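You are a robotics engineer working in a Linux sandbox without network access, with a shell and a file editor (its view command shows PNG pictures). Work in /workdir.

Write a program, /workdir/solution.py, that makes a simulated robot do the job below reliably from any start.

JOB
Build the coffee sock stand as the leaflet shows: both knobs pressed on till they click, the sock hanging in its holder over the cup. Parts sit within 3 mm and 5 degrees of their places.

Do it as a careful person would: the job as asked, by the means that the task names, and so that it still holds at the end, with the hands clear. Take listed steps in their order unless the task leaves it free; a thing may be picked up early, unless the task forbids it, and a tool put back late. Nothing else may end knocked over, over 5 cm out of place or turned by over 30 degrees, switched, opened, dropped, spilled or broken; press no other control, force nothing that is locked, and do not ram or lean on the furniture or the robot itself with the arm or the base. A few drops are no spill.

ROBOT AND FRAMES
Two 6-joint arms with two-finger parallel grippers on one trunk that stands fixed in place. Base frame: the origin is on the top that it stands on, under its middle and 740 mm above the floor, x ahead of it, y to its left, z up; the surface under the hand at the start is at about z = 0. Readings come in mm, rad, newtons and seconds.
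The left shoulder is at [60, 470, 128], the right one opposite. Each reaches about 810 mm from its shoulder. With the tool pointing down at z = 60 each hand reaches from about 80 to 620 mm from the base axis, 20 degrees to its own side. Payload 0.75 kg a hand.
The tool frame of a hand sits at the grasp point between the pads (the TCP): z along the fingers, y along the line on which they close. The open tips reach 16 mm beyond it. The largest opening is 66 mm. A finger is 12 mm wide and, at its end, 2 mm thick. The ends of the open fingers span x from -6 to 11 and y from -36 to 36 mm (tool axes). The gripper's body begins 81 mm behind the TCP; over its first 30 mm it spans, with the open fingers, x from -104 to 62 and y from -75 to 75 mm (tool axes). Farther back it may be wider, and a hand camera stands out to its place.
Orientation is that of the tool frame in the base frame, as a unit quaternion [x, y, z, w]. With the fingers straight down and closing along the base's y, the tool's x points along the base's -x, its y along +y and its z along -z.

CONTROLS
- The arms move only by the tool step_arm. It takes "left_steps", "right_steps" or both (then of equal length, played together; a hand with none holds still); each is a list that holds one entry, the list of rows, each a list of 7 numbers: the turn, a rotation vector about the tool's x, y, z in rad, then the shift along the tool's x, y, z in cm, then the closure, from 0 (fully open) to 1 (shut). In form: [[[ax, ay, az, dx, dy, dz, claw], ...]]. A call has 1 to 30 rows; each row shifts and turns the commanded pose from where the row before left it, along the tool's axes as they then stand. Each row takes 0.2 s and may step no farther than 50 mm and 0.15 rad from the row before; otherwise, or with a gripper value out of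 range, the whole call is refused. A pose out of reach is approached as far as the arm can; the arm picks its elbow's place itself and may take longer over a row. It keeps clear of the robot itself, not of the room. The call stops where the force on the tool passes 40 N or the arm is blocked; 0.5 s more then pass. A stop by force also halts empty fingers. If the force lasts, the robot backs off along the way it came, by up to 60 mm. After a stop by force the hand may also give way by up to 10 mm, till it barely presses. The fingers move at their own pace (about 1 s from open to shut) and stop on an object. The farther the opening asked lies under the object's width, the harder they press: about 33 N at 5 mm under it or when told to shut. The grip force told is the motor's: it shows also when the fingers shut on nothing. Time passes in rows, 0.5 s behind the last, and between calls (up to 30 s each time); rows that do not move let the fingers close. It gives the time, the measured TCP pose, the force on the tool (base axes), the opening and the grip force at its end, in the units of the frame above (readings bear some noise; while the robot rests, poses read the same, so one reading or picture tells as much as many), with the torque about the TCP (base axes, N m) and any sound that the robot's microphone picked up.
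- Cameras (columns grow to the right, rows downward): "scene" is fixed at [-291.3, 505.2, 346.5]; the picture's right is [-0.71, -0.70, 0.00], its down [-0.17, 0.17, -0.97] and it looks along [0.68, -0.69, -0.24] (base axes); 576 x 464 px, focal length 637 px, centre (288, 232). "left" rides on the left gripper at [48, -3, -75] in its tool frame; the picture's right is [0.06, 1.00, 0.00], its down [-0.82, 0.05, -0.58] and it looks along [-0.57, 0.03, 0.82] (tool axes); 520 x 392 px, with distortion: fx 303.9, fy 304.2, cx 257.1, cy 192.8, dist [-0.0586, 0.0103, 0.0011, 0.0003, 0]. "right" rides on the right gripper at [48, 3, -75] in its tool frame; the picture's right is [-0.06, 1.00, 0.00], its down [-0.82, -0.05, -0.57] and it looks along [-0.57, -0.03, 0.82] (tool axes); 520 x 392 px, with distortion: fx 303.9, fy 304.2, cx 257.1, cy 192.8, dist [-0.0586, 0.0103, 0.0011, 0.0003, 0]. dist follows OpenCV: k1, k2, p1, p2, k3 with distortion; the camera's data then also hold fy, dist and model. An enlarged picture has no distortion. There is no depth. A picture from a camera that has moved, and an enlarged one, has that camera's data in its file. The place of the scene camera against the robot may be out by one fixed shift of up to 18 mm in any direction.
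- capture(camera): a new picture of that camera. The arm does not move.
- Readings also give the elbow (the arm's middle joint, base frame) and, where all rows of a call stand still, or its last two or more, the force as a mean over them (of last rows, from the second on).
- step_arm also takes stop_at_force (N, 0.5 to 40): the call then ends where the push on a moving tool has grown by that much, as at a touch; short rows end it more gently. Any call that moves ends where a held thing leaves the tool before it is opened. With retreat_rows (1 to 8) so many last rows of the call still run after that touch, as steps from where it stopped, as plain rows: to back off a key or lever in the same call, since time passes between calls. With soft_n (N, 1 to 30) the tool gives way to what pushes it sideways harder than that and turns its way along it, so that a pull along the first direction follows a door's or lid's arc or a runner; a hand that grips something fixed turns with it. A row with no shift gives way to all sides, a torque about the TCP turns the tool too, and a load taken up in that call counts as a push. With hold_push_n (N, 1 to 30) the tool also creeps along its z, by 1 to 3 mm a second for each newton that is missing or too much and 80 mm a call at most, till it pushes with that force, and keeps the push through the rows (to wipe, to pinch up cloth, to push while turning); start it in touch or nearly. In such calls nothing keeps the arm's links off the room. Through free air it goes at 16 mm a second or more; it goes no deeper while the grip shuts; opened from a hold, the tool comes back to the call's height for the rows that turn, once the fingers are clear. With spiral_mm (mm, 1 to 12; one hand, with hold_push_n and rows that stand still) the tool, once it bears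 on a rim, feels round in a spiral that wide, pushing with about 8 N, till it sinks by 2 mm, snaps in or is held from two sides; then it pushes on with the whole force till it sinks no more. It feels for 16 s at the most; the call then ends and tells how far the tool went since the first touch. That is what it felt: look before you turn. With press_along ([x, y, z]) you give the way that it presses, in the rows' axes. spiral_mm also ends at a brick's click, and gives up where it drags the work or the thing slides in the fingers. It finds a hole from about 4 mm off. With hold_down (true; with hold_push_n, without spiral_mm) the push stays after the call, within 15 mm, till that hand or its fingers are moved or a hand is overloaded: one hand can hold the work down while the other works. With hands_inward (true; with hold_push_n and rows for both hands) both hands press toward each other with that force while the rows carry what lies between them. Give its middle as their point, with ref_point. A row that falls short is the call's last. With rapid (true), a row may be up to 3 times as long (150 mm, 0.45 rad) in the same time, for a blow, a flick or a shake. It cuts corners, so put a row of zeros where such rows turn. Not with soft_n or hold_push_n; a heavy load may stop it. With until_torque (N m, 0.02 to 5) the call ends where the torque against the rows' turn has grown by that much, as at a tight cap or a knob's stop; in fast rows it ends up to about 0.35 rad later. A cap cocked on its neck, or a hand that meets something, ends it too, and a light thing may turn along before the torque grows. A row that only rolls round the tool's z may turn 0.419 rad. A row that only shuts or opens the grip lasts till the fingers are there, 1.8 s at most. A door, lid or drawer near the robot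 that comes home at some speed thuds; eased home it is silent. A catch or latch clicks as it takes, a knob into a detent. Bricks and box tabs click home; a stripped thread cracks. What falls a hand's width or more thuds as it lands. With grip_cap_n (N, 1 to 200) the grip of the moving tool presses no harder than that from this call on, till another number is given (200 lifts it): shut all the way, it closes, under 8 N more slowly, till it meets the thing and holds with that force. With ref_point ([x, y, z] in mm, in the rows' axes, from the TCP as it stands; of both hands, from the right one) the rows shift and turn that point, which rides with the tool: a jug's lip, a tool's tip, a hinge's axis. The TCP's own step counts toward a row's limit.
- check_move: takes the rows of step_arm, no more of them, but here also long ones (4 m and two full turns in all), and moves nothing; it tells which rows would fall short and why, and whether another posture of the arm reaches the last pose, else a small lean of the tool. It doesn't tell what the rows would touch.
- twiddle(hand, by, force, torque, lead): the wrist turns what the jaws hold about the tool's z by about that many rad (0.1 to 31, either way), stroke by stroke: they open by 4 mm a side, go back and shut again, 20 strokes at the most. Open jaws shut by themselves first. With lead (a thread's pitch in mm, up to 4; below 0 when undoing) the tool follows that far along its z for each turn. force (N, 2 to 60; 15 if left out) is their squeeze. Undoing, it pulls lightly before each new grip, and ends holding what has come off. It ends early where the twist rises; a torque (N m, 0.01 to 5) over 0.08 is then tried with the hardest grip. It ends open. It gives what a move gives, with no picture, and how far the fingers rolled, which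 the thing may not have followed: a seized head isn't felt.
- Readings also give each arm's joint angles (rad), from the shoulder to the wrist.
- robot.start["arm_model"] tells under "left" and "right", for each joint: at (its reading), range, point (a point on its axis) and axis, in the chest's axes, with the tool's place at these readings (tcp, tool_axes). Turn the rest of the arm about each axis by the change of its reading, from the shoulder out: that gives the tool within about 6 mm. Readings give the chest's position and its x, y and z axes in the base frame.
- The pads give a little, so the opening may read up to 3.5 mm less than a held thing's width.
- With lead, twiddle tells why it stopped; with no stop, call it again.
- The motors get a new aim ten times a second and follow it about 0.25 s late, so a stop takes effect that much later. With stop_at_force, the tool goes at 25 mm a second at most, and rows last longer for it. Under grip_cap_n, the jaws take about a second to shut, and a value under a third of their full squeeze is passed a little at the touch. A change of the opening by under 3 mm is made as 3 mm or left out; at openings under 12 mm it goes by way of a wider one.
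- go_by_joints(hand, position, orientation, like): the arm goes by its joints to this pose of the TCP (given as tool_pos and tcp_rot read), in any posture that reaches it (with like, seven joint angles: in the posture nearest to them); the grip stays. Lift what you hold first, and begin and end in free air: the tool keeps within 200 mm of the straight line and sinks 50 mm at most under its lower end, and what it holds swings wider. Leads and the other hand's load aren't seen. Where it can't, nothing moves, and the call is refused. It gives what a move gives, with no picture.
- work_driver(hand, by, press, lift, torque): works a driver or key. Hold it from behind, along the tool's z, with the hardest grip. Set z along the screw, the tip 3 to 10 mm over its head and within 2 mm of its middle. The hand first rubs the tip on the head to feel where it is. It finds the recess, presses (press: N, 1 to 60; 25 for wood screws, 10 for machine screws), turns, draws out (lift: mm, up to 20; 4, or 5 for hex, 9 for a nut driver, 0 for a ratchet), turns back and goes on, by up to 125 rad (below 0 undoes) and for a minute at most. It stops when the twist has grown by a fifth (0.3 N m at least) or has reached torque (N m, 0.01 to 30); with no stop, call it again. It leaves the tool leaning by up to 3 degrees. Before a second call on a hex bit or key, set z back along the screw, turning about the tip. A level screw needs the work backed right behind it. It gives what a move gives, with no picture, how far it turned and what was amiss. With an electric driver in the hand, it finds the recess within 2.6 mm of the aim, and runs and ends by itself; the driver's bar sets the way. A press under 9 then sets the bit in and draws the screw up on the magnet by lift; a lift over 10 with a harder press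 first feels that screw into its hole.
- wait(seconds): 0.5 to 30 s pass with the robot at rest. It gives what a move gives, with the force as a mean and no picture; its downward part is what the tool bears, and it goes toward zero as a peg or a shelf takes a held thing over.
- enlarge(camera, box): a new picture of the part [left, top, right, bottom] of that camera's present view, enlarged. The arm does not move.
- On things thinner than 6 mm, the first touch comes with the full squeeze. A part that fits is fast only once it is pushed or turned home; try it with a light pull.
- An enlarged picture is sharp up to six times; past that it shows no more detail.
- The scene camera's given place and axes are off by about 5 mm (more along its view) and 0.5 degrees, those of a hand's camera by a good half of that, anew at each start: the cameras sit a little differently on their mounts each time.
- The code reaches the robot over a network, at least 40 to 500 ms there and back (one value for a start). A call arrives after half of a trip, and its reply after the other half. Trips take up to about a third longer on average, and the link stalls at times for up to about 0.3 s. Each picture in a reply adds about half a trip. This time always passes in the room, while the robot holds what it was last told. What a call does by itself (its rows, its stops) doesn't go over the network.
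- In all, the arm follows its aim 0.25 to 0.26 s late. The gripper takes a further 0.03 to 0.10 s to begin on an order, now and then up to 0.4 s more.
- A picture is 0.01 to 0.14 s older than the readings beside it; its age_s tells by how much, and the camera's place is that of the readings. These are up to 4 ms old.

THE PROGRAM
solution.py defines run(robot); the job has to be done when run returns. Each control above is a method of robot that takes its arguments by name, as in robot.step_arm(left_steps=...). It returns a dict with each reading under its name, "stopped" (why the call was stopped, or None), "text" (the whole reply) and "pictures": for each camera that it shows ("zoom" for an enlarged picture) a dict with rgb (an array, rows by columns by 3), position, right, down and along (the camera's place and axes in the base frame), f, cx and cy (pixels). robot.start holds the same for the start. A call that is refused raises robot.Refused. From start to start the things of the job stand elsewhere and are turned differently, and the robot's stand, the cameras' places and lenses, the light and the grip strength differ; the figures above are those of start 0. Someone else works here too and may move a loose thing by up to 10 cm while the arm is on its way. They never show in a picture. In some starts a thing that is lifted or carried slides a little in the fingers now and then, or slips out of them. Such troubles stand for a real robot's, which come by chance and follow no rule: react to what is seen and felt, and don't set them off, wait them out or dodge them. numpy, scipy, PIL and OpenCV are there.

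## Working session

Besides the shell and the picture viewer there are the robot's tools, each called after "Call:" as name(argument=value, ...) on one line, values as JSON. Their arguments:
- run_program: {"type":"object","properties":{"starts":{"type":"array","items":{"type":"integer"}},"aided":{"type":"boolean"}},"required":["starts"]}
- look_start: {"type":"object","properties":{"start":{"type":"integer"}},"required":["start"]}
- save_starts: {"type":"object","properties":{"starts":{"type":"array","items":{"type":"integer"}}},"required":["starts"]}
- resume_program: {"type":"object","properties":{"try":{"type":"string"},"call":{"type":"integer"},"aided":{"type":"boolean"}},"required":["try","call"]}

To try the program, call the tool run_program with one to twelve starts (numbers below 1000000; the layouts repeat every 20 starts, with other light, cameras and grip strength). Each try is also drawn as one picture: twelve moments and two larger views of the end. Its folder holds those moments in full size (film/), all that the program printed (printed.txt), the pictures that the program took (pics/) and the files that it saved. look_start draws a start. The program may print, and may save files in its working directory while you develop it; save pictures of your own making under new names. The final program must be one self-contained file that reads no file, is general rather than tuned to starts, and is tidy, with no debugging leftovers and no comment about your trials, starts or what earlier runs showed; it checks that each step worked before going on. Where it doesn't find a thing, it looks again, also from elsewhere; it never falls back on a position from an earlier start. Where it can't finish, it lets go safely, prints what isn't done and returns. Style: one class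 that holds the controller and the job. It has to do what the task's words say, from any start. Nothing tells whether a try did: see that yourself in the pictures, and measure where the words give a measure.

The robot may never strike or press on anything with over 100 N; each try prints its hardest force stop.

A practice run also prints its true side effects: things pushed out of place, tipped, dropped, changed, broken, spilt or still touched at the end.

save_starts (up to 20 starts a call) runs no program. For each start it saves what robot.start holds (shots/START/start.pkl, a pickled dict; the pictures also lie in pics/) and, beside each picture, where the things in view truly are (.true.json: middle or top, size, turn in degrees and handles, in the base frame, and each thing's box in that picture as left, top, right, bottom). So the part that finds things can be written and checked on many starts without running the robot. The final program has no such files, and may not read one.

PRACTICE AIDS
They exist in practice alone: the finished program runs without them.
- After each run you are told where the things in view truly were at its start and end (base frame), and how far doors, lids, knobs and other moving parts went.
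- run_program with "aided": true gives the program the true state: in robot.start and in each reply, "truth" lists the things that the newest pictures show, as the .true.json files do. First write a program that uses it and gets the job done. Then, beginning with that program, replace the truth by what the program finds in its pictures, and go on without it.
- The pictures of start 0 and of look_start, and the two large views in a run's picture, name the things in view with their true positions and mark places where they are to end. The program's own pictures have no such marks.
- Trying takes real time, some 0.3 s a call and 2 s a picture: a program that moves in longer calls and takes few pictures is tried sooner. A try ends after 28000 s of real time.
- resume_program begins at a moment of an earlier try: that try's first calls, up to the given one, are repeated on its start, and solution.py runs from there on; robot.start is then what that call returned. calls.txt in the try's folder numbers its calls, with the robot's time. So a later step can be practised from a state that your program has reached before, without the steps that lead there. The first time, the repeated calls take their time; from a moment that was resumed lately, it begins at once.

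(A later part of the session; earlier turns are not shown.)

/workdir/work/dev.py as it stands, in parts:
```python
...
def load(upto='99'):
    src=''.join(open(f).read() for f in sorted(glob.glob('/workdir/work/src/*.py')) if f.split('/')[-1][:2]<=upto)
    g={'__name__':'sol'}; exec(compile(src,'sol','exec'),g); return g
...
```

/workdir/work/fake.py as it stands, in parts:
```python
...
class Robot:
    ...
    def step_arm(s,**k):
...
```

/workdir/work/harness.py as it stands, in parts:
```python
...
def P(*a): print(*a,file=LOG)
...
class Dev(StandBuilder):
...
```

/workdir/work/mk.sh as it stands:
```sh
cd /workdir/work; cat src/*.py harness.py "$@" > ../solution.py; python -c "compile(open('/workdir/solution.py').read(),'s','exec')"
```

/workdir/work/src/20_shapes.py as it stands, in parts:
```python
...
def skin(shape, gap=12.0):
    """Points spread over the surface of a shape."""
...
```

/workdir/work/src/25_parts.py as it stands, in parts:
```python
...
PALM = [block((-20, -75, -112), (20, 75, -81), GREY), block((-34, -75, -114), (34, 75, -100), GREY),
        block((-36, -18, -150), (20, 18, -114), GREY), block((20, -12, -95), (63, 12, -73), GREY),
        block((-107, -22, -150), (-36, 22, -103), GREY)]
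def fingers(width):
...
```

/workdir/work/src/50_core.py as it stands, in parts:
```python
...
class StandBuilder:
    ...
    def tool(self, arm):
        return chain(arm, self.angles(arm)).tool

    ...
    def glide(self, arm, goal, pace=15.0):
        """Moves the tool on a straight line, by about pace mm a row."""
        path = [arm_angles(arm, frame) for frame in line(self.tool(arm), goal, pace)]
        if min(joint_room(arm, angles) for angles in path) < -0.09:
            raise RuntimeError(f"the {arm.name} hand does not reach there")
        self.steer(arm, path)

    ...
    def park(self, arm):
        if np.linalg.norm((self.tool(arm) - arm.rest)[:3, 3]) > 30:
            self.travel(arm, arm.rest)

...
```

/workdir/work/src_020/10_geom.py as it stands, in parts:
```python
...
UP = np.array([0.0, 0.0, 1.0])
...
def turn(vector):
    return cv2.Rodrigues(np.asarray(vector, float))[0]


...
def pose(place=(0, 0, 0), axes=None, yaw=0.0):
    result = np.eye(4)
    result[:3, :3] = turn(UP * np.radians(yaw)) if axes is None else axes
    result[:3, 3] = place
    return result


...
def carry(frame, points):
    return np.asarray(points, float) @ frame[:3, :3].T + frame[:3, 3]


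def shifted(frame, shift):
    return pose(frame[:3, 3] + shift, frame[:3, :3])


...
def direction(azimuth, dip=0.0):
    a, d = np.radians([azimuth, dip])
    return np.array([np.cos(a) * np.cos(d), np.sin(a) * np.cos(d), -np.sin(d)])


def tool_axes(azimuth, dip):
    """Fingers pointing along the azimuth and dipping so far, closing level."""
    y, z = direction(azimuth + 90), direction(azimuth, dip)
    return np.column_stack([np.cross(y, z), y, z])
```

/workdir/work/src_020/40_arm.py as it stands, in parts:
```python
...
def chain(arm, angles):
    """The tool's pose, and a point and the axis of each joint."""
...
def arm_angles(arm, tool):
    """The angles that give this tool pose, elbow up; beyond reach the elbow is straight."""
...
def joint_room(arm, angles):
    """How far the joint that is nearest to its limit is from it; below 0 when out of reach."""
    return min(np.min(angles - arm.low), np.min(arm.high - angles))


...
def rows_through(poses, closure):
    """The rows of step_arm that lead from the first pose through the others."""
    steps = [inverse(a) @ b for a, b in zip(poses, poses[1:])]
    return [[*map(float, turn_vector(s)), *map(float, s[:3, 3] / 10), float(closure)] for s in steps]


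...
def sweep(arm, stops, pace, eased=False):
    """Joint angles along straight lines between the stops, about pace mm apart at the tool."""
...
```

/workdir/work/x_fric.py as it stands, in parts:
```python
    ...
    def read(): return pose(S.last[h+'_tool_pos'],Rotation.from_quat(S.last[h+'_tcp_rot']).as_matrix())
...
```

```bash
cd /workdir/runs/024_start21; awk '/PLAN holder/{f=1} f' log.txt | head -30 | cut -c1-200; python -c "
import pickle,numpy as np
s=pickle.load(open('/workdir/shots/0/start.pkl','rb'))
print(s['arm_model']['right']); print(s['text'][:1500])"
```

```text
PLAN holder right cost 0.3 az -60 dip 75 [ 1.2 -1.6  2.3 -0.2  1.   2.5] az 36 dip 75 [ 1.1 -1.3  1.3 -0.1  1.3  0.5] 0.2s
  #307 t409 r 7 set_width [ 158.4 -349.2  145. ] lag [ 21  12  -6 -12   4  26] F [3 4 3] w 33.9   
  #308 t415 r 27 travel [ 150.2 -296.2   91.4] lag [  1  23 -17   4   5   6] F [-1 -6  0] w 33.9   
#309 R holder ok s0.81 n322 sl9 su1 [0.  0.7 0.1] [-1.1 -0.1 -0.5] -> (194.9 -291.5 19.3) y100.3 t0.2 T(199 -292 26 -79 0)
  #310 t417 r 4 glide [ 155.3 -303.1   60.5] lag [ -4  23   2   7  -1 -12] F [0 1 5] w 33.9   
#311 R holder ok s0.76 n286 sl5 su1 [ 0.1  0.3 -0. ] [0.1 0.5 0.5] -> (195.1 -291.3 19.6) y100.3 t0.2 T(199 -292 26 -79 0)
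  #312 t418 r 2 settle [ 155.3 -306.3   55.3] lag [ -4  23  -1   5   3 -12] F [-1  1  5] w 33.9   
  #313 t420 r 5 glide [ 159.2 -310.3   37. ] lag [-4 22  0  4  3 -4] F [-1  1  4] w 33.9   
  #314 t421 r 2 settle [ 159.2 -311.3   33.9] lag [  0  20  -2   7   8 -12] F [-2  0  3] w 33.9   
  #315 t424 r 7 set_width [ 159.2 -311.3   33.9] lag [ 0 20 -2  7  8 -9] F [0 0 3] w 13.8   
  #316 t425 r 3 relax [ 159.2 -311.3   33.9] lag [ 0  9 -2  3  3 -4] F [0 0 2] w 13.8   
  #317 t426 r 5 glide [ 158.6 -313.1   61.6] lag [  2  -3 -18   3  17  -2] F [ 0  0 -8] w 13.8   
#318 R holder ok s0.62 n185 sl9 su1 [ 0.2  0.2 -2.6] [ 0.4 -1.7  0.1] -> (195.2 -294.4 47.4) y97.9 t0.5 T(199 -296 53 -82 0)
  #320 t430 r 36 travel [ 139.8 -371.7   88.9] lag [  -58   722 -1306    87   168 -1885] F [1 7 0] w 13.8   
#321 R holder ok s0.72 n172 sl3 su1 [-0.4  0.1 -0.3] [-0.1 -0.   0.3] -> (176.4 -353.1 75.0) y97.6 t0.6 T(181 -354 81 -82 1)
  #322 t432 l 7 set_width [218.5 311.4 333.2] lag [-7 -1 -2  3  5 -7] F [ 3 -4  4] w 0.0   
  #323 t435 l 11 travel [194.2  78.4 294.4] lag [ 1 13  1 -6 -5  3] F [0 0 4] w 0.0   
#324 L post ok s0.88 n166 sl10 su22 [ 3.7  1.1 -0.6] [ 1.3  0.9 -4.5] -> (307.5 -25.2 30.0) y-53.1 t0.7 T(311 -26 121 -146 0)
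#324 L post ok s0.78 n127 sl7 su9 [-1.6 -0.2  0.2] [1.  1.1 3.9] -> (165.6 -73.5 30.8) y-41.6 t0.5 T(169 -73 121 -134 0)
  #327 t451 r 67 glide [ 270.3 -490.3  132.8] lag [  656  1520 -2547   637   548 -1435] F [7 6 1] w 13.7   
#328 R holder FAIL s0.00 n0 sl2 su-1 [0. 0. 0.] [0. 0. 0.] -> (253.6 -471.8 97.4) y-163.5 t36.9 T(258 -467 103 15 35)
#328 R holder FAIL s0.00 n0 sl18 su-1 [0. 0. 0.] [0. 0. 0.] -> (253.6 -471.8 97.4) y-163.5 t36.9 T(258 -467 103 15 35)
#329 L post ok s0.88 n167 sl3 su17 [1.5 1.3 0.1] [-0.4 -1.1 -3.2] -> (307.4 -24.7 30.0) y-50.7 t1.1 T(311 -26 121 -146 0)
#329 L post ok s0.86 n140 sl4 su21 [-0.9 -0.3  0.1] [-0.2  2.3  3.1] -> (165.5 -73.7 31.2) y-45.0 t0.6 T(169 -73 121 -134 0)
#329 L holder ok s0.78 n115 sl9 su10 [ 1.9 -0.4 -1.3] [ 1.8 -2.9  1.2] -> (255.3 -471.3 98.7) y-164.0 t36.7 T(258 -467 103 15 35)
  #331 t464 r 94 settle [240.1  74.1 243.2] lag [0 0 0 0 0 0] F [2 5 8] w 13.3 [('stops so far', '1, the hardest at 41 N')]  STOP stopped in row 25 (right hand): the force on the tool passed its limit
TROUBLE RuntimeError: the right arm was stopped: stopped in row 25 (right hand): the force on the tool passed its limit at 41 N (the readings are from after the stop) (hand on the other arm); the comm
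  #332 t465 l 3 relax [197.3  88.3 297.1] lag [ -4   9  -3 -15 -14   6] F [ 1 -3 -1] w 0.0 [('stops so far', '1, the hardest at 41 N')]  
  #333 t468 l 11 travel [221.6 310.5 333.2] lag [-28   8   0  11 -10 -21] F [ 0 -1 -4] w 0.0 [('stops so far', '1, the hardest at 41 N')]  
  #334 t469 r 3 relax [239.9  73.4 241.1] lag [ 0  0 -5  0  0 -4] F [2 7 4] w 13.3 [('stops so far', '1, the hardest at 41 N')]  
{'at': [0.69167, 0.06981, 0.0, 1.40098, 0.00227, 1.68634, 0.69028], 'range': [[-3.05433, 3.05433], [-1.81514, 1.22173], [0.0, 0.0], [0.03491, 3.10669], [-3.05433, 3.05433], [-1.8326, 2.19911], [-3.05433, 3.05433]], 'point': [[60.0, -470.0, -48.0], [60.0, -470.0, 0.0], [60.0, -470.0, 0.0], [121.9, -418.8, 295.2], [275.1, -291.8, 315.1], [351.8, -228.4, 325.1], [350.4, -229.2, 220.4]], 'axis': [[0.0, 0.0, 1.0], [-0.6378, 0.7702, 0.0], [0.0, 0.0, 0.0], [-0.6378, 0.7702, 0.0], [0.7663, 0.6346, 0.0999], [-0.638, 0.77, 0.0022], [-0.0133, -0.0082, -0.9999]], 'slides': [False, False, False, False, False, False, False], 'tcp': [349.2, -230.0, 125.4], 'tool_axes': [[-0.9999, -0.0007, 0.0125], [-0.0009, 1.0, -0.0082], [-0.0125, -0.0082, -0.9999]]}
time_s: 0.0
left_tool_pos: [348.5, 66.8, 252.2]
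left_tcp_rot: [0.001, 1.0, 0.006, -0.004]
left_contact_force: [0.2, 0.9, -0.5]
left_wrist_torque: [0.01, -0.01, 0.03]
left_gripper_width: 65.9
left_gripper_force: 0.0
left_joint angles: [0.949, 0.607, 0.0, 0.583, 0.0, 1.967, 0.948]
left_elbow: [188.0, 290.9, 339.9]
right_tool_pos: [349.2, -230.1, 253.5]
right_tcp_rot: [0.0, 1.0, -0.005, -0.006]
right_contact_force: [-0.2, -0.8, -0.3]
right_wrist_torque: [0.04, 0.0, 0.0]
right_gripper_width: 65.9
right_gripper_force: 0.1
right_joint angles: [0.691, 0.07, 0.0, 1.401, 0.002, 1.686, 0.691]
right_elbow: [122.0, -418.9, 423.0]
chest position: [-0.1, 0.0, 127.9]
chest axes: [[1.0, -0.0002, 0.0], [0.0002, 1.0, 0.0], [0.0, 0.0, 1.0]]
```

```bash
cd /workdir/work; cp -r src src_024; cat > x_chk.py <<'EOF'
def run(robot):
    s=Dev(robot)
    for arm in s.arms:
        s.glide(arm, shifted(s.tool(arm), 40 * UP - 50 * direction(np.degrees(arm.read[0]))))
        s.park(arm)
    arm=s.right; rng=np.random.default_rng(0); out=[]
    def keys(r): return {k:v for k,v in r.items() if not k.startswith(('left','right','chest','pictures','text'))}
    for i in range(260):
        az=rng.uniform(0,90); rad=rng.uniform(70,260); z=rng.uniform(20,260)
        goal=pose(arm.shoulder*[1,1,0]+rad*direction(az)+z*UP, tool_axes(az+rng.uniform(-180,180),rng.uniform(50,90))@turn(UP*rng.choice([0,np.pi])))
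        q=arm_angles(arm,goal)
        if joint_room(arm,q)<0: continue
        path=sweep(arm,[arm.aim,q],60.0)
        if len(path)>30: continue
        rows=rows_through([chain(arm,a).tool for a in (arm.aim,*path)],0)
        try: r=robot.check_move(right_steps=[rows])
        except robot.Refused as e: P('REF',e); continue
        out.append((path,r['text'],keys(r))); 
    pickle.dump((arm,out),open('chk.pkl','wb'))
    goal=pose((130,-400,60),tool_axes(29,90))
    path=sweep(arm,[arm.aim,arm_angles(arm,goal)],25.0)
    rows=rows_through([chain(arm,a).tool for a in (arm.aim,*path)],0)
    P(len(rows)); P(robot.check_move(right_steps=[rows])['text'])
    r=robot.step_arm(right_steps=[rows]); P(r['text']); P(keys(r)); 
    r=robot.step_arm(right_steps=[[[0,0,0,0,0,0,0]]*3]); P(r['text']); P(keys(r))
EOF
sh mk.sh x_chk.py
```

```text
(no output)
```

Call:
run_program(starts=[0], aided=true)

```text
start 0: the program ran to its end; ended at 62 s after 251 calls; force stops 0; side effects: none; picture: runs/025_start0/film.png
truly, at the start (base frame, mm): sock stand base middle [334.0, -108.0, 18.0], turned -91.0 degrees; turned post middle [350.0, 195.0, 121.0], turned -90.0 degrees; turned post middle [350.0, 120.0, 121.0], turned -90.0 degrees; sock holder middle [236.0, -350.0, 26.0], turned -86.0 degrees; coffee sock middle [350.0, -330.0, 71.0], turned -86.0 degrees; little enamel cup middle [276.0, 79.0, 39.0], turned -95.0 degrees; post knob middle [225.0, 205.0, 24.0], turned -90.0 degrees; post knob middle [283.0, 205.0, 24.0], turned -90.0 degrees; post board middle [290.0, 140.0, 15.0], turned -90.0 degrees; sock board middle [291.0, -346.0, 55.0], turned -86.0 degrees; sock stand leaflet middle [576.0, -15.0, 133.0], turned -85.0 degrees
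truly, at the end (base frame, mm): sock stand base middle [334.0, -108.0, 18.0], turned -91.0 degrees; turned post middle [350.0, 195.0, 121.0], turned -90.0 degrees; turned post middle [350.0, 120.0, 121.0], turned -90.0 degrees; sock holder middle [236.0, -350.0, 26.0], turned -86.0 degrees; coffee sock middle [350.0, -330.0, 71.0], turned -86.0 degrees; little enamel cup middle [276.0, 79.0, 39.0], turned -95.0 degrees; post knob middle [225.0, 205.0, 24.0], turned -90.0 degrees; post knob middle [283.0, 205.0, 24.0], turned -90.0 degrees; sock board middle [291.0, -346.0, 55.0], turned -86.0 degrees; post board middle [290.0, 140.0, 15.0], turned -90.0 degrees
```

```bash
cd /workdir/runs/025_start0; grep -v "^  #\|^left_\|^chest" log.txt | cut -c1-500 | tail -50; python - <<'EOF'
import pickle,collections,re
arm,out=pickle.load(open('chk.pkl','rb'))
c=collections.Counter(re.sub(r'[-\d.]+','#',t)[:260] for p,t,k in out)
for t,n in c.most_common(12): print(n,t)
print([k for p,t,k in out if 'short' in t][:2])
EOF
```

```text
14
right hand would fall short: row 13, 14 (row 13: the arm would meet the robot's body; short by 23.0 mm and 0.017 rad; no clear posture reaches the last pose from here)
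time_s: 60.9
right_tool_pos: [151.9, -378.3, 99.7]
right_tcp_rot: [-0.273, 0.962, 0.007, 0.015]
right_contact_force: [3.9, 2.4, 2.9]
right_wrist_torque: [-0.13, 0.19, 0.0]
right_gripper_width: 65.9
right_gripper_force: 0.0
right_joint angles: [0.789, -0.761, 0.0, 2.625, -0.002, 1.244, 0.236]
right_elbow: [-55.0, -586.0, 386.0]
right hand out of reach, approached as far as the arm can: row 13 (row 13: the arm would meet the robot's body; short by 24.0 mm and 0.017 rad)
right joints allow a turn about the tool's z of: [0.0, -0.524]
{'stopped': None, 'time_s': 60.9, 'truth': [{'name': 'sock stand base', 'centre': [334.0, -108.0, 18.0], 'size': [200.0, 120.0, 36.0], 'yaw': -91.0, 'tilt': 0, 'foot_top_z': [0.0, 36.0]}, {'name': 'turned post', 'centre': [350.0, 195.0, 121.0], 'size': [27.0, 27.0, 218.0], 'yaw': -90.0, 'tilt': 0, 'foot_top_z': [12.0, 230.0]}, {'name': 'turned post', 'centre': [350.0, 120.0, 121.0], 'size': [27.0, 27.0, 218.0], 'yaw': -90.0, 'tilt': 0, 'foot_top_z': [12.0, 230.0]}, {'name': 'sock holder', 'centr
time_s: 62.2
right_tool_pos: [151.9, -378.3, 99.7]
right_tcp_rot: [-0.273, 0.962, 0.007, 0.015]
right_contact_force: [4.4, 1.6, 2.8]
right_mean force: [3.84, 2.58, 2.5]
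right_wrist_torque: [-0.13, 0.21, -0.03]
right_gripper_width: 65.9
right_gripper_force: 0.0
right_joint angles: [0.789, -0.761, 0.0, 2.625, -0.002, 1.244, 0.236]
right_elbow: [-55.0, -586.0, 386.0]
right joints allow a turn about the tool's z of: [0.0, -0.524]
{'stopped': None, 'time_s': 62.2, 'truth': [{'name': 'sock stand base', 'centre': [334.0, -108.0, 18.0], 'size': [200.0, 120.0, 36.0], 'yaw': -91.0, 'tilt': 0, 'foot_top_z': [0.0, 36.0]}, {'name': 'turned post', 'centre': [350.0, 195.0, 121.0], 'size': [27.0, 27.0, 218.0], 'yaw': -90.0, 'tilt': 0, 'foot_top_z': [12.0, 230.0]}, {'name': 'turned post', 'centre': [350.0, 120.0, 121.0], 'size': [27.0, 27.0, 218.0], 'yaw': -90.0, 'tilt': 0, 'foot_top_z': [12.0, 230.0]}, {'name': 'sock holder', 'centr
206 every row is in reach
13 right hand would fall short: row #, # (row #: the arm would meet the robot's body; short by # mm and # rad; no clear posture reaches the last pose from here)
11 right hand would fall short: row # (row #: the arm would meet the robot's body; short by # mm and # rad; no clear posture reaches the last pose from here; it does with the tool turned by [#, #, #] rad about the base axes)
7 right hand would fall short: row # (row #: the arm would meet the robot's body; short by # mm and # rad; no clear posture reaches the last pose from here)
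3 right hand would fall short: row #, # (row #: the arm would meet the robot's body; short by # mm and # rad; no clear posture reaches the last pose from here; it does with the tool turned by [#, #, #] rad about the base axes)
3 right hand would fall short: row #, #, # (row #: the arm would meet the robot's body; short by # mm and # rad; no clear posture reaches the last pose from here)
1 right hand would fall short: row #, #, #, # (row #: the arm would meet the robot's body; short by # mm and # rad; no clear posture reaches the last pose from here)
[{'stopped': None, 'truth': [{'name': 'sock stand base', 'centre': [334.0, -108.0, 18.0], 'size': [200.0, 120.0, 36.0], 'yaw': -91.0, 'tilt': 0, 'foot_top_z': [0.0, 36.0]}, {'name': 'turned post', 'centre': [350.0, 195.0, 121.0], 'size': [27.0, 27.0, 218.0], 'yaw': -90.0, 'tilt': 0, 'foot_top_z': [12.0, 230.0]}, {'name': 'turned post', 'centre': [350.0, 120.0, 121.0], 'size': [27.0, 27.0, 218.0], 'yaw': -90.0, 'tilt': 0, 'foot_top_z': [12.0, 230.0]}, {'name': 'sock holder', 'centre': [236.0, -350.0, 26.0], 'size': [188.0, 96.0, 12.0], 'yaw': -86.0, 'tilt': 0, 'foot_top_z': [20.0, 32.0]}, {'name': 'coffee sock', 'centre': [350.0, -330.0, 71.0], 'size': [143.0, 76.0, 116.0], 'yaw': -86.0, 'tilt': 0, 'foot_top_z': [13.0, 129.0]}, {'name': 'little enamel cup', 'centre': [276.0, 79.0, 39.0], 'size': [95.0, 58.0, 58.0], 'yaw': -95.0, 'tilt': 0, 'foot_top_z': [10.0, 68.0], 'handles': [[272.0, 39.0, 43.0]]}, {'name': 'post knob', 'centre': [225.0, 205.0, 24.0], 'size': [26.0, 26.0, 27.0], 'yaw': -90.0, 'tilt': 0, 'foot_top_z': [10.0, 37.0]}, {'name': 'post knob', 'centre': [283.0, 205.0, 24.0], 'size': [26.0, 26.0, 27.0], 'yaw': -90.0, 'tilt': 0, 'foot_top_z': [10.0, 37.0]}, {'name': 'sock board', 'centre': [291.0, -346.0, 55.0], 'size':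 [220.0, 220.0, 110.0], 'yaw': -86.0, 'tilt': 0, 'foot_top_z': [0.0, 110.0]}, {'name': 'post board', 'centre': [290.0, 140.0, 15.0], 'size': [200.0, 200.0, 30.0], 'yaw': -90.0, 'tilt': 0, 'foot_top_z': [0.0, 30.0]}]}, {'stopped': None, 'truth': [{'name': 'sock stand base', 'centre': [334.0, -108.0, 18.0], 'size': [200.0, 120.0, 36.0], 'yaw': -91.0, 'tilt': 0, 'foot_top_z': [0.0, 36.0]}, {'name': 'turned post', 'centre': [350.0, 195.0, 121.0], 'size': [27.0, 27.0, 218.0], 'yaw': -90.0, 'tilt': 0, 'foot_top_z': [12.0, 230.0]}, {'name': 'turned post', 'centre': [350.0, 120.0, 121.0], 'size': [27.0, 27.0, 218.0], 'yaw': -90.0, 'tilt': 0, 'foot_top_z': [12.0, 230.0]}, {'name': 'sock holder', 'centre': [236.0, -350.0, 26.0], 'size': [188.0, 96.0, 12.0], 'yaw': -86.0, 'tilt': 0, 'foot_top_z': [20.0, 32.0]}, {'name': 'coffee sock', 'centre': [350.0, -330.0, 71.0], 'size': [143.0, 76.0, 116.0], 'yaw': -86.0, 'tilt': 0, 'foot_top_z': [13.0, 129.0]}, {'name': 'little enamel cup', 'centre': [276.0, 79.0, 39.0], 'size': [95.0, 58.0, 58.0], 'yaw': -95.0, 'tilt': 0, 'foot_top_z': [10.0, 68.0], 'handles': [[272.0, 39.0, 43.0]]}, {'name': 'post knob', 'centre': [225.0, 205.0, 24.0], 'size': [26.0, 26.0, 27.0], 'yaw': -90.0, 'tilt': 0, 'foot_top_z': [10.0, 37.0]}, {'name': 'post knob', 'centre': [283.0, 205.0, 24.0], 'size': [26.0, 26.0, 27.0], 'yaw': -90.0, 'tilt': 0, 'foot_top_z': [10.0, 37.0]}, {'name': 'sock board', 'centre': [291.0, -346.0, 55.0], 'size': [220.0, 220.0, 110.0], 'yaw': -86.0, 'tilt': 0, 'foot_top_z': [0.0, 110.0]}, {'name': 'post board', 'centre': [290.0, 140.0, 15.0], 'size': [200.0, 200.0, 30.0], 'yaw': -90.0, 'tilt': 0, 'foot_top_z': [0.0, 30.0]}]}]
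```

```bash
cd /workdir/work; cat > t19.py <<'EOF'
import pickle,re,numpy as np,glob
exec(''.join(open(f).read() for f in sorted(glob.glob('src/[1-4]*.py'))))
np.set_printoptions(precision=1,suppress=True,linewidth=200)
arm,out=pickle.load(open('../runs/025_start0/chk.pkl','rb'))
pts=skin(PALM+fingers(66),8)
good,bad=[],[]
for p,t,k in out:
    m=re.search(r'row (\d+): .*short by ([\d.]+)',t)
    n=int(m.group(1))-1 if m else len(p)
    good+=p[:n]
    if m: bad.append((p[n],float(m.group(2))))
def feats(q):
    j=chain(arm,q); w=carry(j.tool,pts); d=w-arm.shoulder
    r=np.hypot(d[:,0],d[:,1])
    def seg(a,b):
        u=np.clip((w-a)@(b-a)/((b-a)@(b-a)),0,1); return np.linalg.norm(w-a-u[:,None]*(b-a),axis=1).min()
    tcp=j.tool[:3,3]-arm.shoulder
    return [np.hypot(*tcp[:2]),j.tool[2,3],q[1]*10,q[2]*10,q[4]*10,q[5]*10,seg(arm.shoulder*[1,1,0],arm.shoulder),seg(arm.shoulder,j.points[2]),seg(j.points[2],j.points[2]+0.7*(j.points[4]-j.points[2]))]
G=np.array([feats(q) for q in good]); B=np.array([feats(q)+[s] for q,s in bad])
print(B[np.argsort(-B[:,6])])
print(G[np.argsort(G[:,6])[:25]])
EOF
python t19.py
```

```text
[[129.5  74.5 -16.   22.9  14.2  -2.2  99.3 109.8  92.3  13. ]
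 [140.7  61.2 -15.8  23.1  13.2  25.   97.4  97.4  78.   17. ]
 [127.1  80.6 -18.1  23.6  13.4   2.9  95.   95.   95.6  24. ]
 [136.8  85.5 -17.8  23.1  13.4 -24.1  92.3  92.3  78.9   9. ]
 [150.7  80.6 -18.4  23.6  12.2   7.8  90.1  90.1  98.9   5. ]
 [147.3  93.6 -19.5  23.8  12.5 -10.6  86.8  86.1  98.8   4. ]
 [136.1  75.4 -17.   23.5  13.5 -23.5  84.6  84.5  80.6  16. ]
 [130.   63.9 -19.3  24.6  11.5 -25.5  78.4  77.7  90.   10. ]
 [156.7  31.  -17.8  25.    8.9  10.7  77.1  77.1 115.9  20. ]
 [104.9  37.8 -15.2  23.9  12.8   1.7  77.   88.8  99.7  45. ]
 [128.3  75.6 -20.2  24.6  11.8  -3.   73.   73.  103.3   6. ]
 [137.7  52.9 -19.   24.9  10.6  -7.4  71.7  71.6 107.1  24. ]
 [138.2  85.7 -20.1  24.3  12.1   9.5  71.5  71.5 100.2  16. ]
 [121.3  29.8 -18.4  25.5   9.9  -0.8  67.6  69.3 113.3   4. ]
 [116.3  90.6 -21.8  24.8  12.5   5.3  66.8  66.8  98.2  14. ]
 [145.8  67.2 -20.1  25.   10.5 -13.1  66.7  66.4 110.6   7. ]
 [137.6  73.5 -20.3  24.7  11.2 -16.7  65.1  65.1 108.8  24. ]
 [114.5  82.4 -18.7  23.9  13.6  23.2  64.8  64.8  80.7  20. ]
 [128.7  75.6 -19.5  24.6  12.4  -5.7  64.3  64.4  98.4  26. ]
 [ 70.9  97.5 -18.8  23.9  15.7   0.2  62.2  68.7  86.    9. ]
 [136.6  61.  -21.1  25.7  10.1 -21.9  62.2  62.2 105.7  11. ]
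 [108.6  88.8 -20.8  24.5  13.2   5.4  59.3  59.3  94.4  19. ]
 [118.7  93.6 -22.8  25.1  12.1  -5.2  57.3  57.3  99.9  10. ]
 [ 98.4 159.1 -23.5  24.2  18.1   9.8  56.2  43.6  65.1   9. ]
 [119.   79.3 -20.7  24.8  12.3  11.   56.1  55.3 100.2  29. ]
 [ 82.2 151.6 -23.6  24.   17.8  18.5  54.5  43.2  67.9  14. ]
 [ 71.9 107.6 -21.7  24.4  15.4  28.5  53.4  52.6  52.9  19. ]
 [108.6  97.7 -23.5  25.2  12.7  -6.3  53.   53.   96.7  11. ]
 [ 90.  145.9 -20.8  23.6  17.5  -5.8  50.5  50.5  70.4  10. ]
 [125.1  69.4 -21.3  25.5  11.3  14.3  47.2  46.7 108.3  28. ]
 [148.5  76.9 -20.   26.   12.3  -8.7  46.4  46.4  98.8  16. ]
 [175.8  73.4 -22.6  27.3   8.7  16.5  40.4  40.5 118.9  13. ]
 [ 98.7 105.6 -24.7  25.4  13.9  17.9  35.3  35.3  93.9   7. ]
 [ 92.6 122.5 -24.3  25.1  16.1 -18.5  34.4  27.8  80.   19. ]
 [117.8  70.3 -22.7  26.2  11.8 -15.4  30.9  28.6 106.4  36. ]
 [100.9  90.5 -22.8  25.3  13.2 -16.   30.4  30.4  99.8  18. ]
 [107.9 123.7 -27.8  25.9  16.6 -13.6  28.6  26.9  78.4  18. ]
 [151.   41.9 -21.1  26.6   7.6 -26.8  24.8  24.8 114.9  19. ]]
[[104.3 121.8 -24.3  24.8  14.1  16.8  41.1  41.   95.3]
 [169.5  50.1 -19.4  25.2   8.4 -27.9  48.1  48.1 109.9]
 [ 87.2 159.3 -23.5  23.2  16.5  17.8  53.2  53.2  79.9]
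 [110.5 137.8 -24.   24.1  14.3  15.7  54.8  54.8  94.6]
 [ 90.3 151.2 -24.4  23.8  16.  -17.   59.   56.6  84.6]
 [128.4 109.8 -20.8  24.5  14.1  10.7  60.6  60.6  90.6]
 [166.1  64.5 -20.9  25.6   8.5 -24.6  61.3  61.3 111.3]
 [ 88.3 125.5 -21.5  23.6  15.6  26.2  61.9  61.9  56.2]
 [ 97.1 168.8 -23.2  23.6  18.1   9.2  62.1  55.   67. ]
 [ 78.1 159.6 -25.4  23.6  16.2   9.9  64.6  64.6  78.5]
 [182.4  91.  -22.3  26.5   9.3  15.4  65.2  65.2 116.8]
 [ 95.2 144.  -24.   23.8  15.    9.1  65.9  65.9  84.5]
 [ 93.3 174.1 -22.5  22.3  16.7  -8.9  66.5  66.5  75. ]
 [155.5  95.2 -19.9  25.   12.8  -7.9  66.7  66.7  96.3]
 [135.5 108.  -22.1  24.6  12.6 -13.2  67.9  67.9 101. ]
 [100.2 159.4 -26.5  24.4  16.7 -11.7  68.5  62.3  76.7]
 [146.3  75.5 -21.   25.1  10.5 -20.7  68.8  68.4 105.5]
 [101.6 163.4 -20.5  22.6  17.5  -5.   69.1  69.1  70.9]
 [ 97.5 168.5 -23.9  23.1  16.1 -15.5  69.2  69.   83.7]
 [121.5 112.4 -20.7  23.7  13.9  22.9  69.9  69.9  79.8]
 [ 97.6 178.7 -22.9  23.1  18.    8.6  69.9  66.2  67.5]
 [117.2 153.5 -23.6  23.5  14.5  14.5  70.5  70.5  93. ]
 [188.1 108.2 -22.1  25.7   9.9  14.3  71.1  71.1 114.1]
 [100.7 159.1 -23.4  23.4  16.3 -15.4  71.2  66.4  81.5]
 [151.4 121.7 -23.5  25.5  12.9 -15.4  71.6  64.  101.1]]
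```

```bash
cd /workdir/work; cat >> t19.py <<'EOF'
print('----')
from scipy.optimize import differential_evolution
W=lambda q: carry(chain(arm,q).tool,pts)
near=[W(q) for q in good if np.hypot(*(chain(arm,q).tool[:2,3]-arm.shoulder[:2]))<230]; WG=np.array(near); WB=np.array([W(q) for q,s in bad]); S=np.array([s for q,s in bad])
def dist(Wp,p):
    x0,z0,r,z1=p
    beam=np.hypot(np.maximum(Wp[...,0]-x0,0),np.maximum(Wp[...,2]-z0,0))+np.minimum(np.maximum(Wp[...,0]-x0,Wp[...,2]-z0),0)
    rr=np.hypot(Wp[...,0]-60,Wp[...,1]+470)-r
    col=np.maximum(rr,Wp[...,2]-z1)
    return np.minimum(beam,col).min(-1)
def cost(p): return np.sum(np.maximum(dist(WB,p),0)**1.0)+np.sum(np.maximum(-dist(WG,p),0)**1.0)
r=differential_evolution(cost,[(0,200),(0,150),(30,100),(60,220)],seed=0,maxiter=30,popsize=10,polish=False); print(r.x,r.fun)
print(np.sort(dist(WB,r.x))[::-1]); print(np.sort(dist(WG,r.x))[:30])
for w,(q,s) in zip(WB,bad):
    if dist(w,r.x)>3: print(chain(arm,q).tool[:3,3],s,dist(w,r.x))
EOF
python t19.py | sed -n '/----/,$p'
```

```text
----
[ 60.   60.1  96.4 107.7] 134.9869733910367
[ 36.   22.3  21.9   8.7   4.3   3.4   2.8   2.8   1.4  -0.2  -0.5  -0.9  -1.   -2.8  -3.4  -4.2  -6.6  -7.   -7.2  -8.1  -9.4 -10.6 -11.7 -13.2 -13.2 -15.  -15.  -16.5 -17.7 -19.3 -19.6 -20.4 -20.9
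 -21.1 -22.9 -23.5 -24.8 -28.1]
[-6.2 -4.9 -4.5 -4.  -3.8 -2.9 -2.8 -2.3 -0.   0.   0.3  1.1  1.8  2.8  3.3  3.8  4.1  4.4  4.9  6.1  6.4  6.7  6.8  7.8  8.   8.8  9.9 10.  10.3 10.4]
[  82.7 -391.   151.6] 14.0 21.941981579762597
[ 164.6 -444.5  123.7] 18.0 8.69092977537241
[ 172.1 -374.8   93.6] 4.0 3.4094923634188348
[ 153.  -351.6   80.6] 5.0 4.329407952391193
[ 158.1 -467.3  159.1] 9.0 36.00240061795941
[ 140.5 -430.3  145.9] 10.0 22.313993263922526
```

View /workdir/runs/024_start22/film.png

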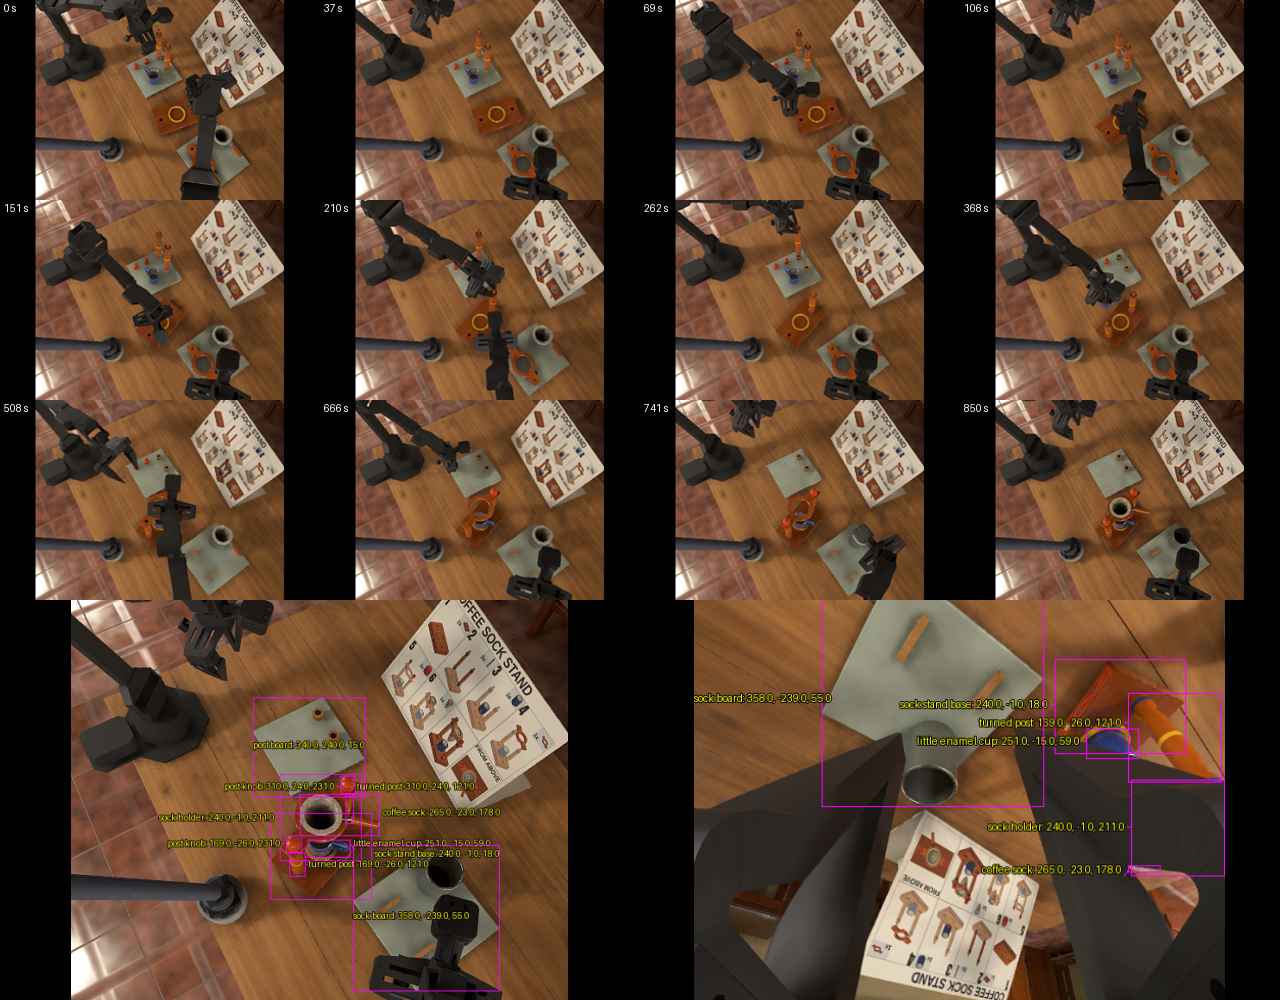

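```bash
cd /workdir/runs/024_start30; awk '/PLAN knob/{f=1} f' log.txt | cut -c1-190 | sed -E 's/ su-1 \[0\. 0\. 0\.\] \[0\. 0\. 0\.\]//' | sed -n '1,3p;32,100p'
```

```text
PLAN knob left cost 6.9 az 177 dip 77 [-0.6 -1.3  2.  -0.1  1.   2.8] az -58 dip 75 [-1.1 -0.9  0.7  0.   1.5 -0.1] 0.4s
  #258 t444 l 7 set_width [225.3 350.6 133.1] lag [  3 -14  -1   1  12   0] F [ 3 -4  2] w 44.0   
  #260 t452 l 34 travel [291.  307.6  89. ] lag [ 0  7 -8 -2 10  4] F [-4  2  0] w 44.0   
MISFIT knob {'beside': 0.9, 'over': 16.2, 'lean': 1.6, 'spin': 0.0} [-0.8  0.4 16.2]
  #284 t490 l 4 sink [314.3   1.8 250.1] lag [  1  -7 -13  -5  11  -1] F [ 2 -5  2] w 23.0   
  #285 t491 l 4 sink [313.4   2.7 250.4] lag [  1   3 -11  -3   4  -1] F [-5 12 -6] w 23.0   
  #286 t493 l 4 sink [314.2   1.1 247.9] lag [  1  10 -11  -3  10  -1] F [ 1 -2  4] w 23.0   
#287 R knob ok s0.89 n59 sl5 su3 [ 1.3 -1.8  0.2] [1.6 1.5 0.4] -> (313.8 4.0 226.5) y122.1 t1.0 T(314 1 240 30 2)
MISFIT knob {'beside': 1.5, 'over': 10.8, 'lean': 1.0, 'spin': 0.0} [-1.   1.1 10.8]
  #288 t495 l 3 relax [314.7   0.8 247.1] lag [ 1  7 -5 -3  4 -1] F [1 0 2] w 23.0   
  #289 t496 l 5 glide [315.5  -0.9 271.7] lag [ 5 -1  0 -9  2 -2] F [-6 10 -5] w 23.0   
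#290 L knob ok s0.80 n56 sl3 su11 [-1.3  2.8  0.3] [ 0.8 -2.1 -3.9] -> (314.3 2.1 249.3) y122.4 t0.4 T(316 -1 264 30 2)
#291 R post ok s0.87 n82 sl3 su5 [-0.2 -0.1  0. ] [-0.  -0.6  0.5] -> (313.9 3.9 28.7) y-60.7 t0.4 T(316 0 121 -139 0)
#291 R holder ok s0.81 n257 sl3 su4 [-0.   0.1 -0.2] [-0.1 -0.3  0.6] -> (243.5 -20.1 205.0) y-162.2 t0.4 T(244 -22 211 17 0)
#292 L holder ok s0.92 n192 sl6 su2 [0.5 0.  0.3] [-0.9  0.8  1. ] -> (243.5 -20.1 205.0) y-162.1 t0.3 T(244 -22 211 17 0)
  #293 t499 l 3 glide [316.5  -1.3 252.2] lag [  4 -36   4  -4  -3  -4] F [  7 -15   6] w 23.0   
#294 L post ok s0.77 n59 sl7 su8 [-0.9 -0.9  0. ] [0.3 0.6 8.7] -> (313.8 3.8 28.9) y-60.8 t0.3 T(316 0 121 -139 0)
#294 L holder ok s0.91 n181 sl4 su2 [ 0.2 -0.2  0.3] [-0.1  0.2  0. ] -> (243.4 -20.0 205.1) y-162.1 t0.3 T(244 -22 211 17 0)
#294 L knob ok s0.73 n75 sl3 su18 [ 1.6 -0.7 -0.2] [ 0.2 -0.1  1.4] -> (315.4 1.2 230.3) y123.3 t1.4 T(316 -2 245 31 3)
#295 R post ok s0.94 n78 sl3 su3 [ 0.3 -0.1 -0. ] [-0.8 -0.7  1.4] -> (313.8 3.8 29.0) y-60.9 t0.3 T(316 0 121 -139 0)
#295 R holder ok s0.78 n249 sl3 su3 [-0.1  0.1 -0.2] [-0.3 -0.6  0.7] -> (243.4 -20.0 205.1) y-162.1 t0.3 T(244 -22 211 17 0)
#295 R knob ok s0.89 n58 sl3 su3 [ 0.8 -1.  -0.2] [-0.1  1.   0.8] -> (315.0 1.6 231.1) y123.3 t1.4 T(316 -2 245 31 3)
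  #296 t502 l 2 settle [315.4   0.4 251.2] lag [  4 -33  -4  -4   4   7] F [ 0  2 -5] w 23.0   
  #297 t503 l 2 settle [315.5   1.4 262. ] lag [  4 -31   1  -7  -3  -1] F [  5 -13   6] w 23.0   
  #298 t504 l 2 settle [314.8   0.7 258.9] lag [  4 -28 -15 -10  10  -2] F [  5 -13   5] w 23.0   
  #299 t506 l 2 settle [314.7   0.7 258.9] lag [  4 -28 -15  -2  10   3] F [ 2 -3 -2] w 23.0   
  #300 t507 l 2 settle [315.5   1.4 258.9] lag [  4 -28 -15  -4   9  -6] F [  8 -14   7] w 23.0   
  #301 t508 l 2 settle [314.5   1.2 261.4] lag [  4 -26 -10  -7   7  -5] F [ 1 -3 -1] w 23.0   
  #302 t509 l 2 settle [314.9   1.2 260.5] lag [  4 -26 -13  -1   9  -1] F [ 4 -9  2] w 23.0   
#303 R knob ok s0.94 n62 sl4 su2 [ 0.9 -1.2 -0.2] [0.9 0.9 0.4] -> (313.9 4.7 239.7) y122.9 t1.2 T(315 1 253 30 3)
MISFIT knob {'beside': 1.7, 'over': 23.7, 'lean': 1.2, 'spin': 0.0} [-0.5  1.6 23.7]
  #304 t511 l 4 sink [316.2   1.9 260.4] lag [  3   3 -15  -4  10  -3] F [-5 12 -7] w 23.0   
  #305 t513 l 4 sink [316.3   1.8 257.8] lag [  3  12 -18  -4  10  -3] F [-3  6 -3] w 23.0   
  #306 t514 l 4 sink [318.    0.2 250.2] lag [  3   7 -15  -8  10  -3] F [-6 11 -7] w 23.0   
  #307 t516 l 4 sink [317.7  -1.  244.6] lag [  3   9 -17  -4  10  -3] F [0 0 2] w 23.0   
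#308 R knob ok s0.97 n60 sl5 su3 [ 0.7 -1.8 -0.6] [1.4 1.2 0.7] -> (316.7 3.1 224.3) y123.0 t2.8 T(318 -1 238 30 4)
MISFIT knob {'beside': 2.2, 'over': 8.3, 'lean': 2.8, 'spin': 0.0} [2.2 0.1 8.3]
  #309 t518 l 3 press [317.8  -1.6 238.9] lag [  3  10 -19  -5  15  -3] F [  4 -10  14] w 23.0   
  #310 t519 l 3 press [318.3  -0.3 239.8] lag [ 2 10  0 -8  5 -2] F [-5 12 -1] w 23.0   
  #311 t521 l 3 press [317.5  -0.6 239.9] lag [ 1 11 14 -7 -2 -3] F [-1  4  7] w 23.0   
  #312 t522 l 3 press [317.2  -0.7 239. ] lag [  2  10  30  -9 -11  -2] F [-5  8  6] w 23.0   
  #313 t524 l 3 press [316.   -0.8 237.1] lag [ 3 29  4 -6  8  1] F [-4  7  9] w 23.2 [('heard', 'snap')]  
  #314 t525 l 3 relax [315.9  -0.7 237.4] lag [ 2  7  9 -3 -1  1] F [ 4 -9 17] w 23.0   
#315 R knob ok s0.85 n52 sl4 su3 [-1.  -1.2 -0.3] [ 1.3  1.8 -0.2] -> (314.1 3.9 217.4) y123.0 t4.1 T(315 0 231 30 2)
  #316 t527 l 3 relax [316.   -0.5 238.5] lag [ 2  6  9 -3 -3  1] F [-5 11 -1] w 23.0   
  #317 t529 l 7 set_width [318.6  -0.3 235.8] lag [  0   4   3 -10   4   1] F [ 6 -9 16] w 44.0   
TROUBLE RuntimeError: the left hand does not reach there ['install', 'seat_load', 'let_go', 'draw_back', 'glide']
  #318 t531 l 3 relax [318.5  -0.1 236.5] lag [ 0  7  0 -3  5  1] F [1 1 8] w 44.0   
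  #319 t535 l 17 travel [222.5 308.4 324.4] lag [-5 -6 -8 -2  6 -6] F [ 2 -5  4] w 44.2   
  #320 t536 r 3 relax [ 243.3 -114.5  275.6] lag [ -9   9   3  17  -1 -15] F [1 2 4] w 66.1   
  #321 t539 r 11 travel [ 220.4 -307.4  325.9] lag [  0   0 -21   0  10  -3] F [ 0  1 -5] w 66.1   
  #322 t542 l 7 set_width [222.5 308.4 324.4] lag [-5 -6 -8 -2  6 -6] F [ 3 -2  4] w 66.1   
  #323 t545 l 13 travel [279.1  64.4 349. ] lag [  0  20 -38  -6  16  -3] F [-5 10 -9] w 66.1   
#324 L knob ok s0.76 n78 sl9 su0 [-0.2 -0.3 -0. ] [-1.5 -0.3  0.8] -> (314.0 2.9 216.0) y122.5 t0.1 T(315 0 231 31 0)
PLAN knob right cost 6.7 az 18 dip 45 [ 1.3 -1.1  1.1 -0.7  1.1  1.2] az 17 dip 45 [ 1.3 -1.1  1.1 -0.7  1.1  1.2] 0.6s
  #325 t550 l 13 travel [223.2 305.5 332.4] lag [ -5  -4  -8   2   3 -10] F [ 3 -5  6] w 66.1   
  #326 t553 r 7 set_width [ 220.6 -307.3  325.9] lag [  0   0 -21   0  10  -3] F [ 0  0 -5] w 44.0   
  #327 t557 r 17 travel [266.7  -9.5 276.7] lag [-1  3 -7  2 -7  0] F [-2 -9 -4] w 44.0   
#328 R knob ok s0.86 n89 sl8 su1 [-0.4 -0.5 -0. ] [ 2.1 -0.7  0.6] -> (314.4 2.7 216.1) y122.5 t0.2 T(315 0 231 31 0)
  #329 t559 r 4 glide [288.   -5.  260.3] lag [ -7  10   4   8  -5 -10] F [-1  2  4] w 44.0   
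#330 R knob ok s0.80 n82 sl5 su1 [-0.2 -0.4  0. ] [1.1 0.5 0.3] -> (314.5 2.9 216.1) y122.5 t0.3 T(315 0 231 31 0)
  #331 t561 r 3 settle [290.8  -3.7 253.6] lag [ -9   3  14   8 -15 -10] F [0 2 4] w 44.0   
  #332 t563 r 6 glide [307.5  -0.8 238.7] lag [-6  9 -3  1 -8 -5] F [-2 -4  0] w 44.0   
  #333 t564 r 3 settle [307.8   0.9 235.4] lag [ -6   7  -3   6 -10  -5] F [-2 -8 -2] w 44.0   
  #334 t567 r 7 set_width [307.7   1.2 234.3] lag [ -6   5  -3   5 -10  -5] F [-2 -8  0] w 24.6   
  #335 t568 r 3 relax [307.7   1.2 234.3] lag [-2  5 -3  3 -3 -4] F [-1 -4  0] w 24.6   
  #336 t570 r 5 glide [306.5  -0.2 261.6] lag [ -5  -1 -11   5  -4  -6] F [ -2 -10  -6] w 24.4   
#337 R knob ok s0.77 n58 sl6 su1 [ 0.6 -0.4  0.3] [ 2.3  1.2 -1. ] -> (314.2 2.4 242.8) y122.5 t0.5 T(314 -1 258 31 0)
  #338 t572 r 2 travel [306.2   0.7 272.6] lag [ -7   1 -12   7  -3  -8] F [ -3 -10  -6] w 24.4   
#339 R knob ok s0.76 n57 sl4 su0 [-0.  -0.3  0. ] [ 1.1  0.3 -0.3] -> (314.3 3.6 253.8) y122.6 t0.2 T(314 0 269 31 0)
  #340 t576 l 14 travel [274.3 115.4 275.5] lag [-3 10 -2 -9 -3  2] F [0 1 3] w 66.1   
#341 L post FAIL s0.27 n36 sl9 -> (313.8 3.8 28.9) y-60.9 t0.3 T(314 1 159 -139 1)
```

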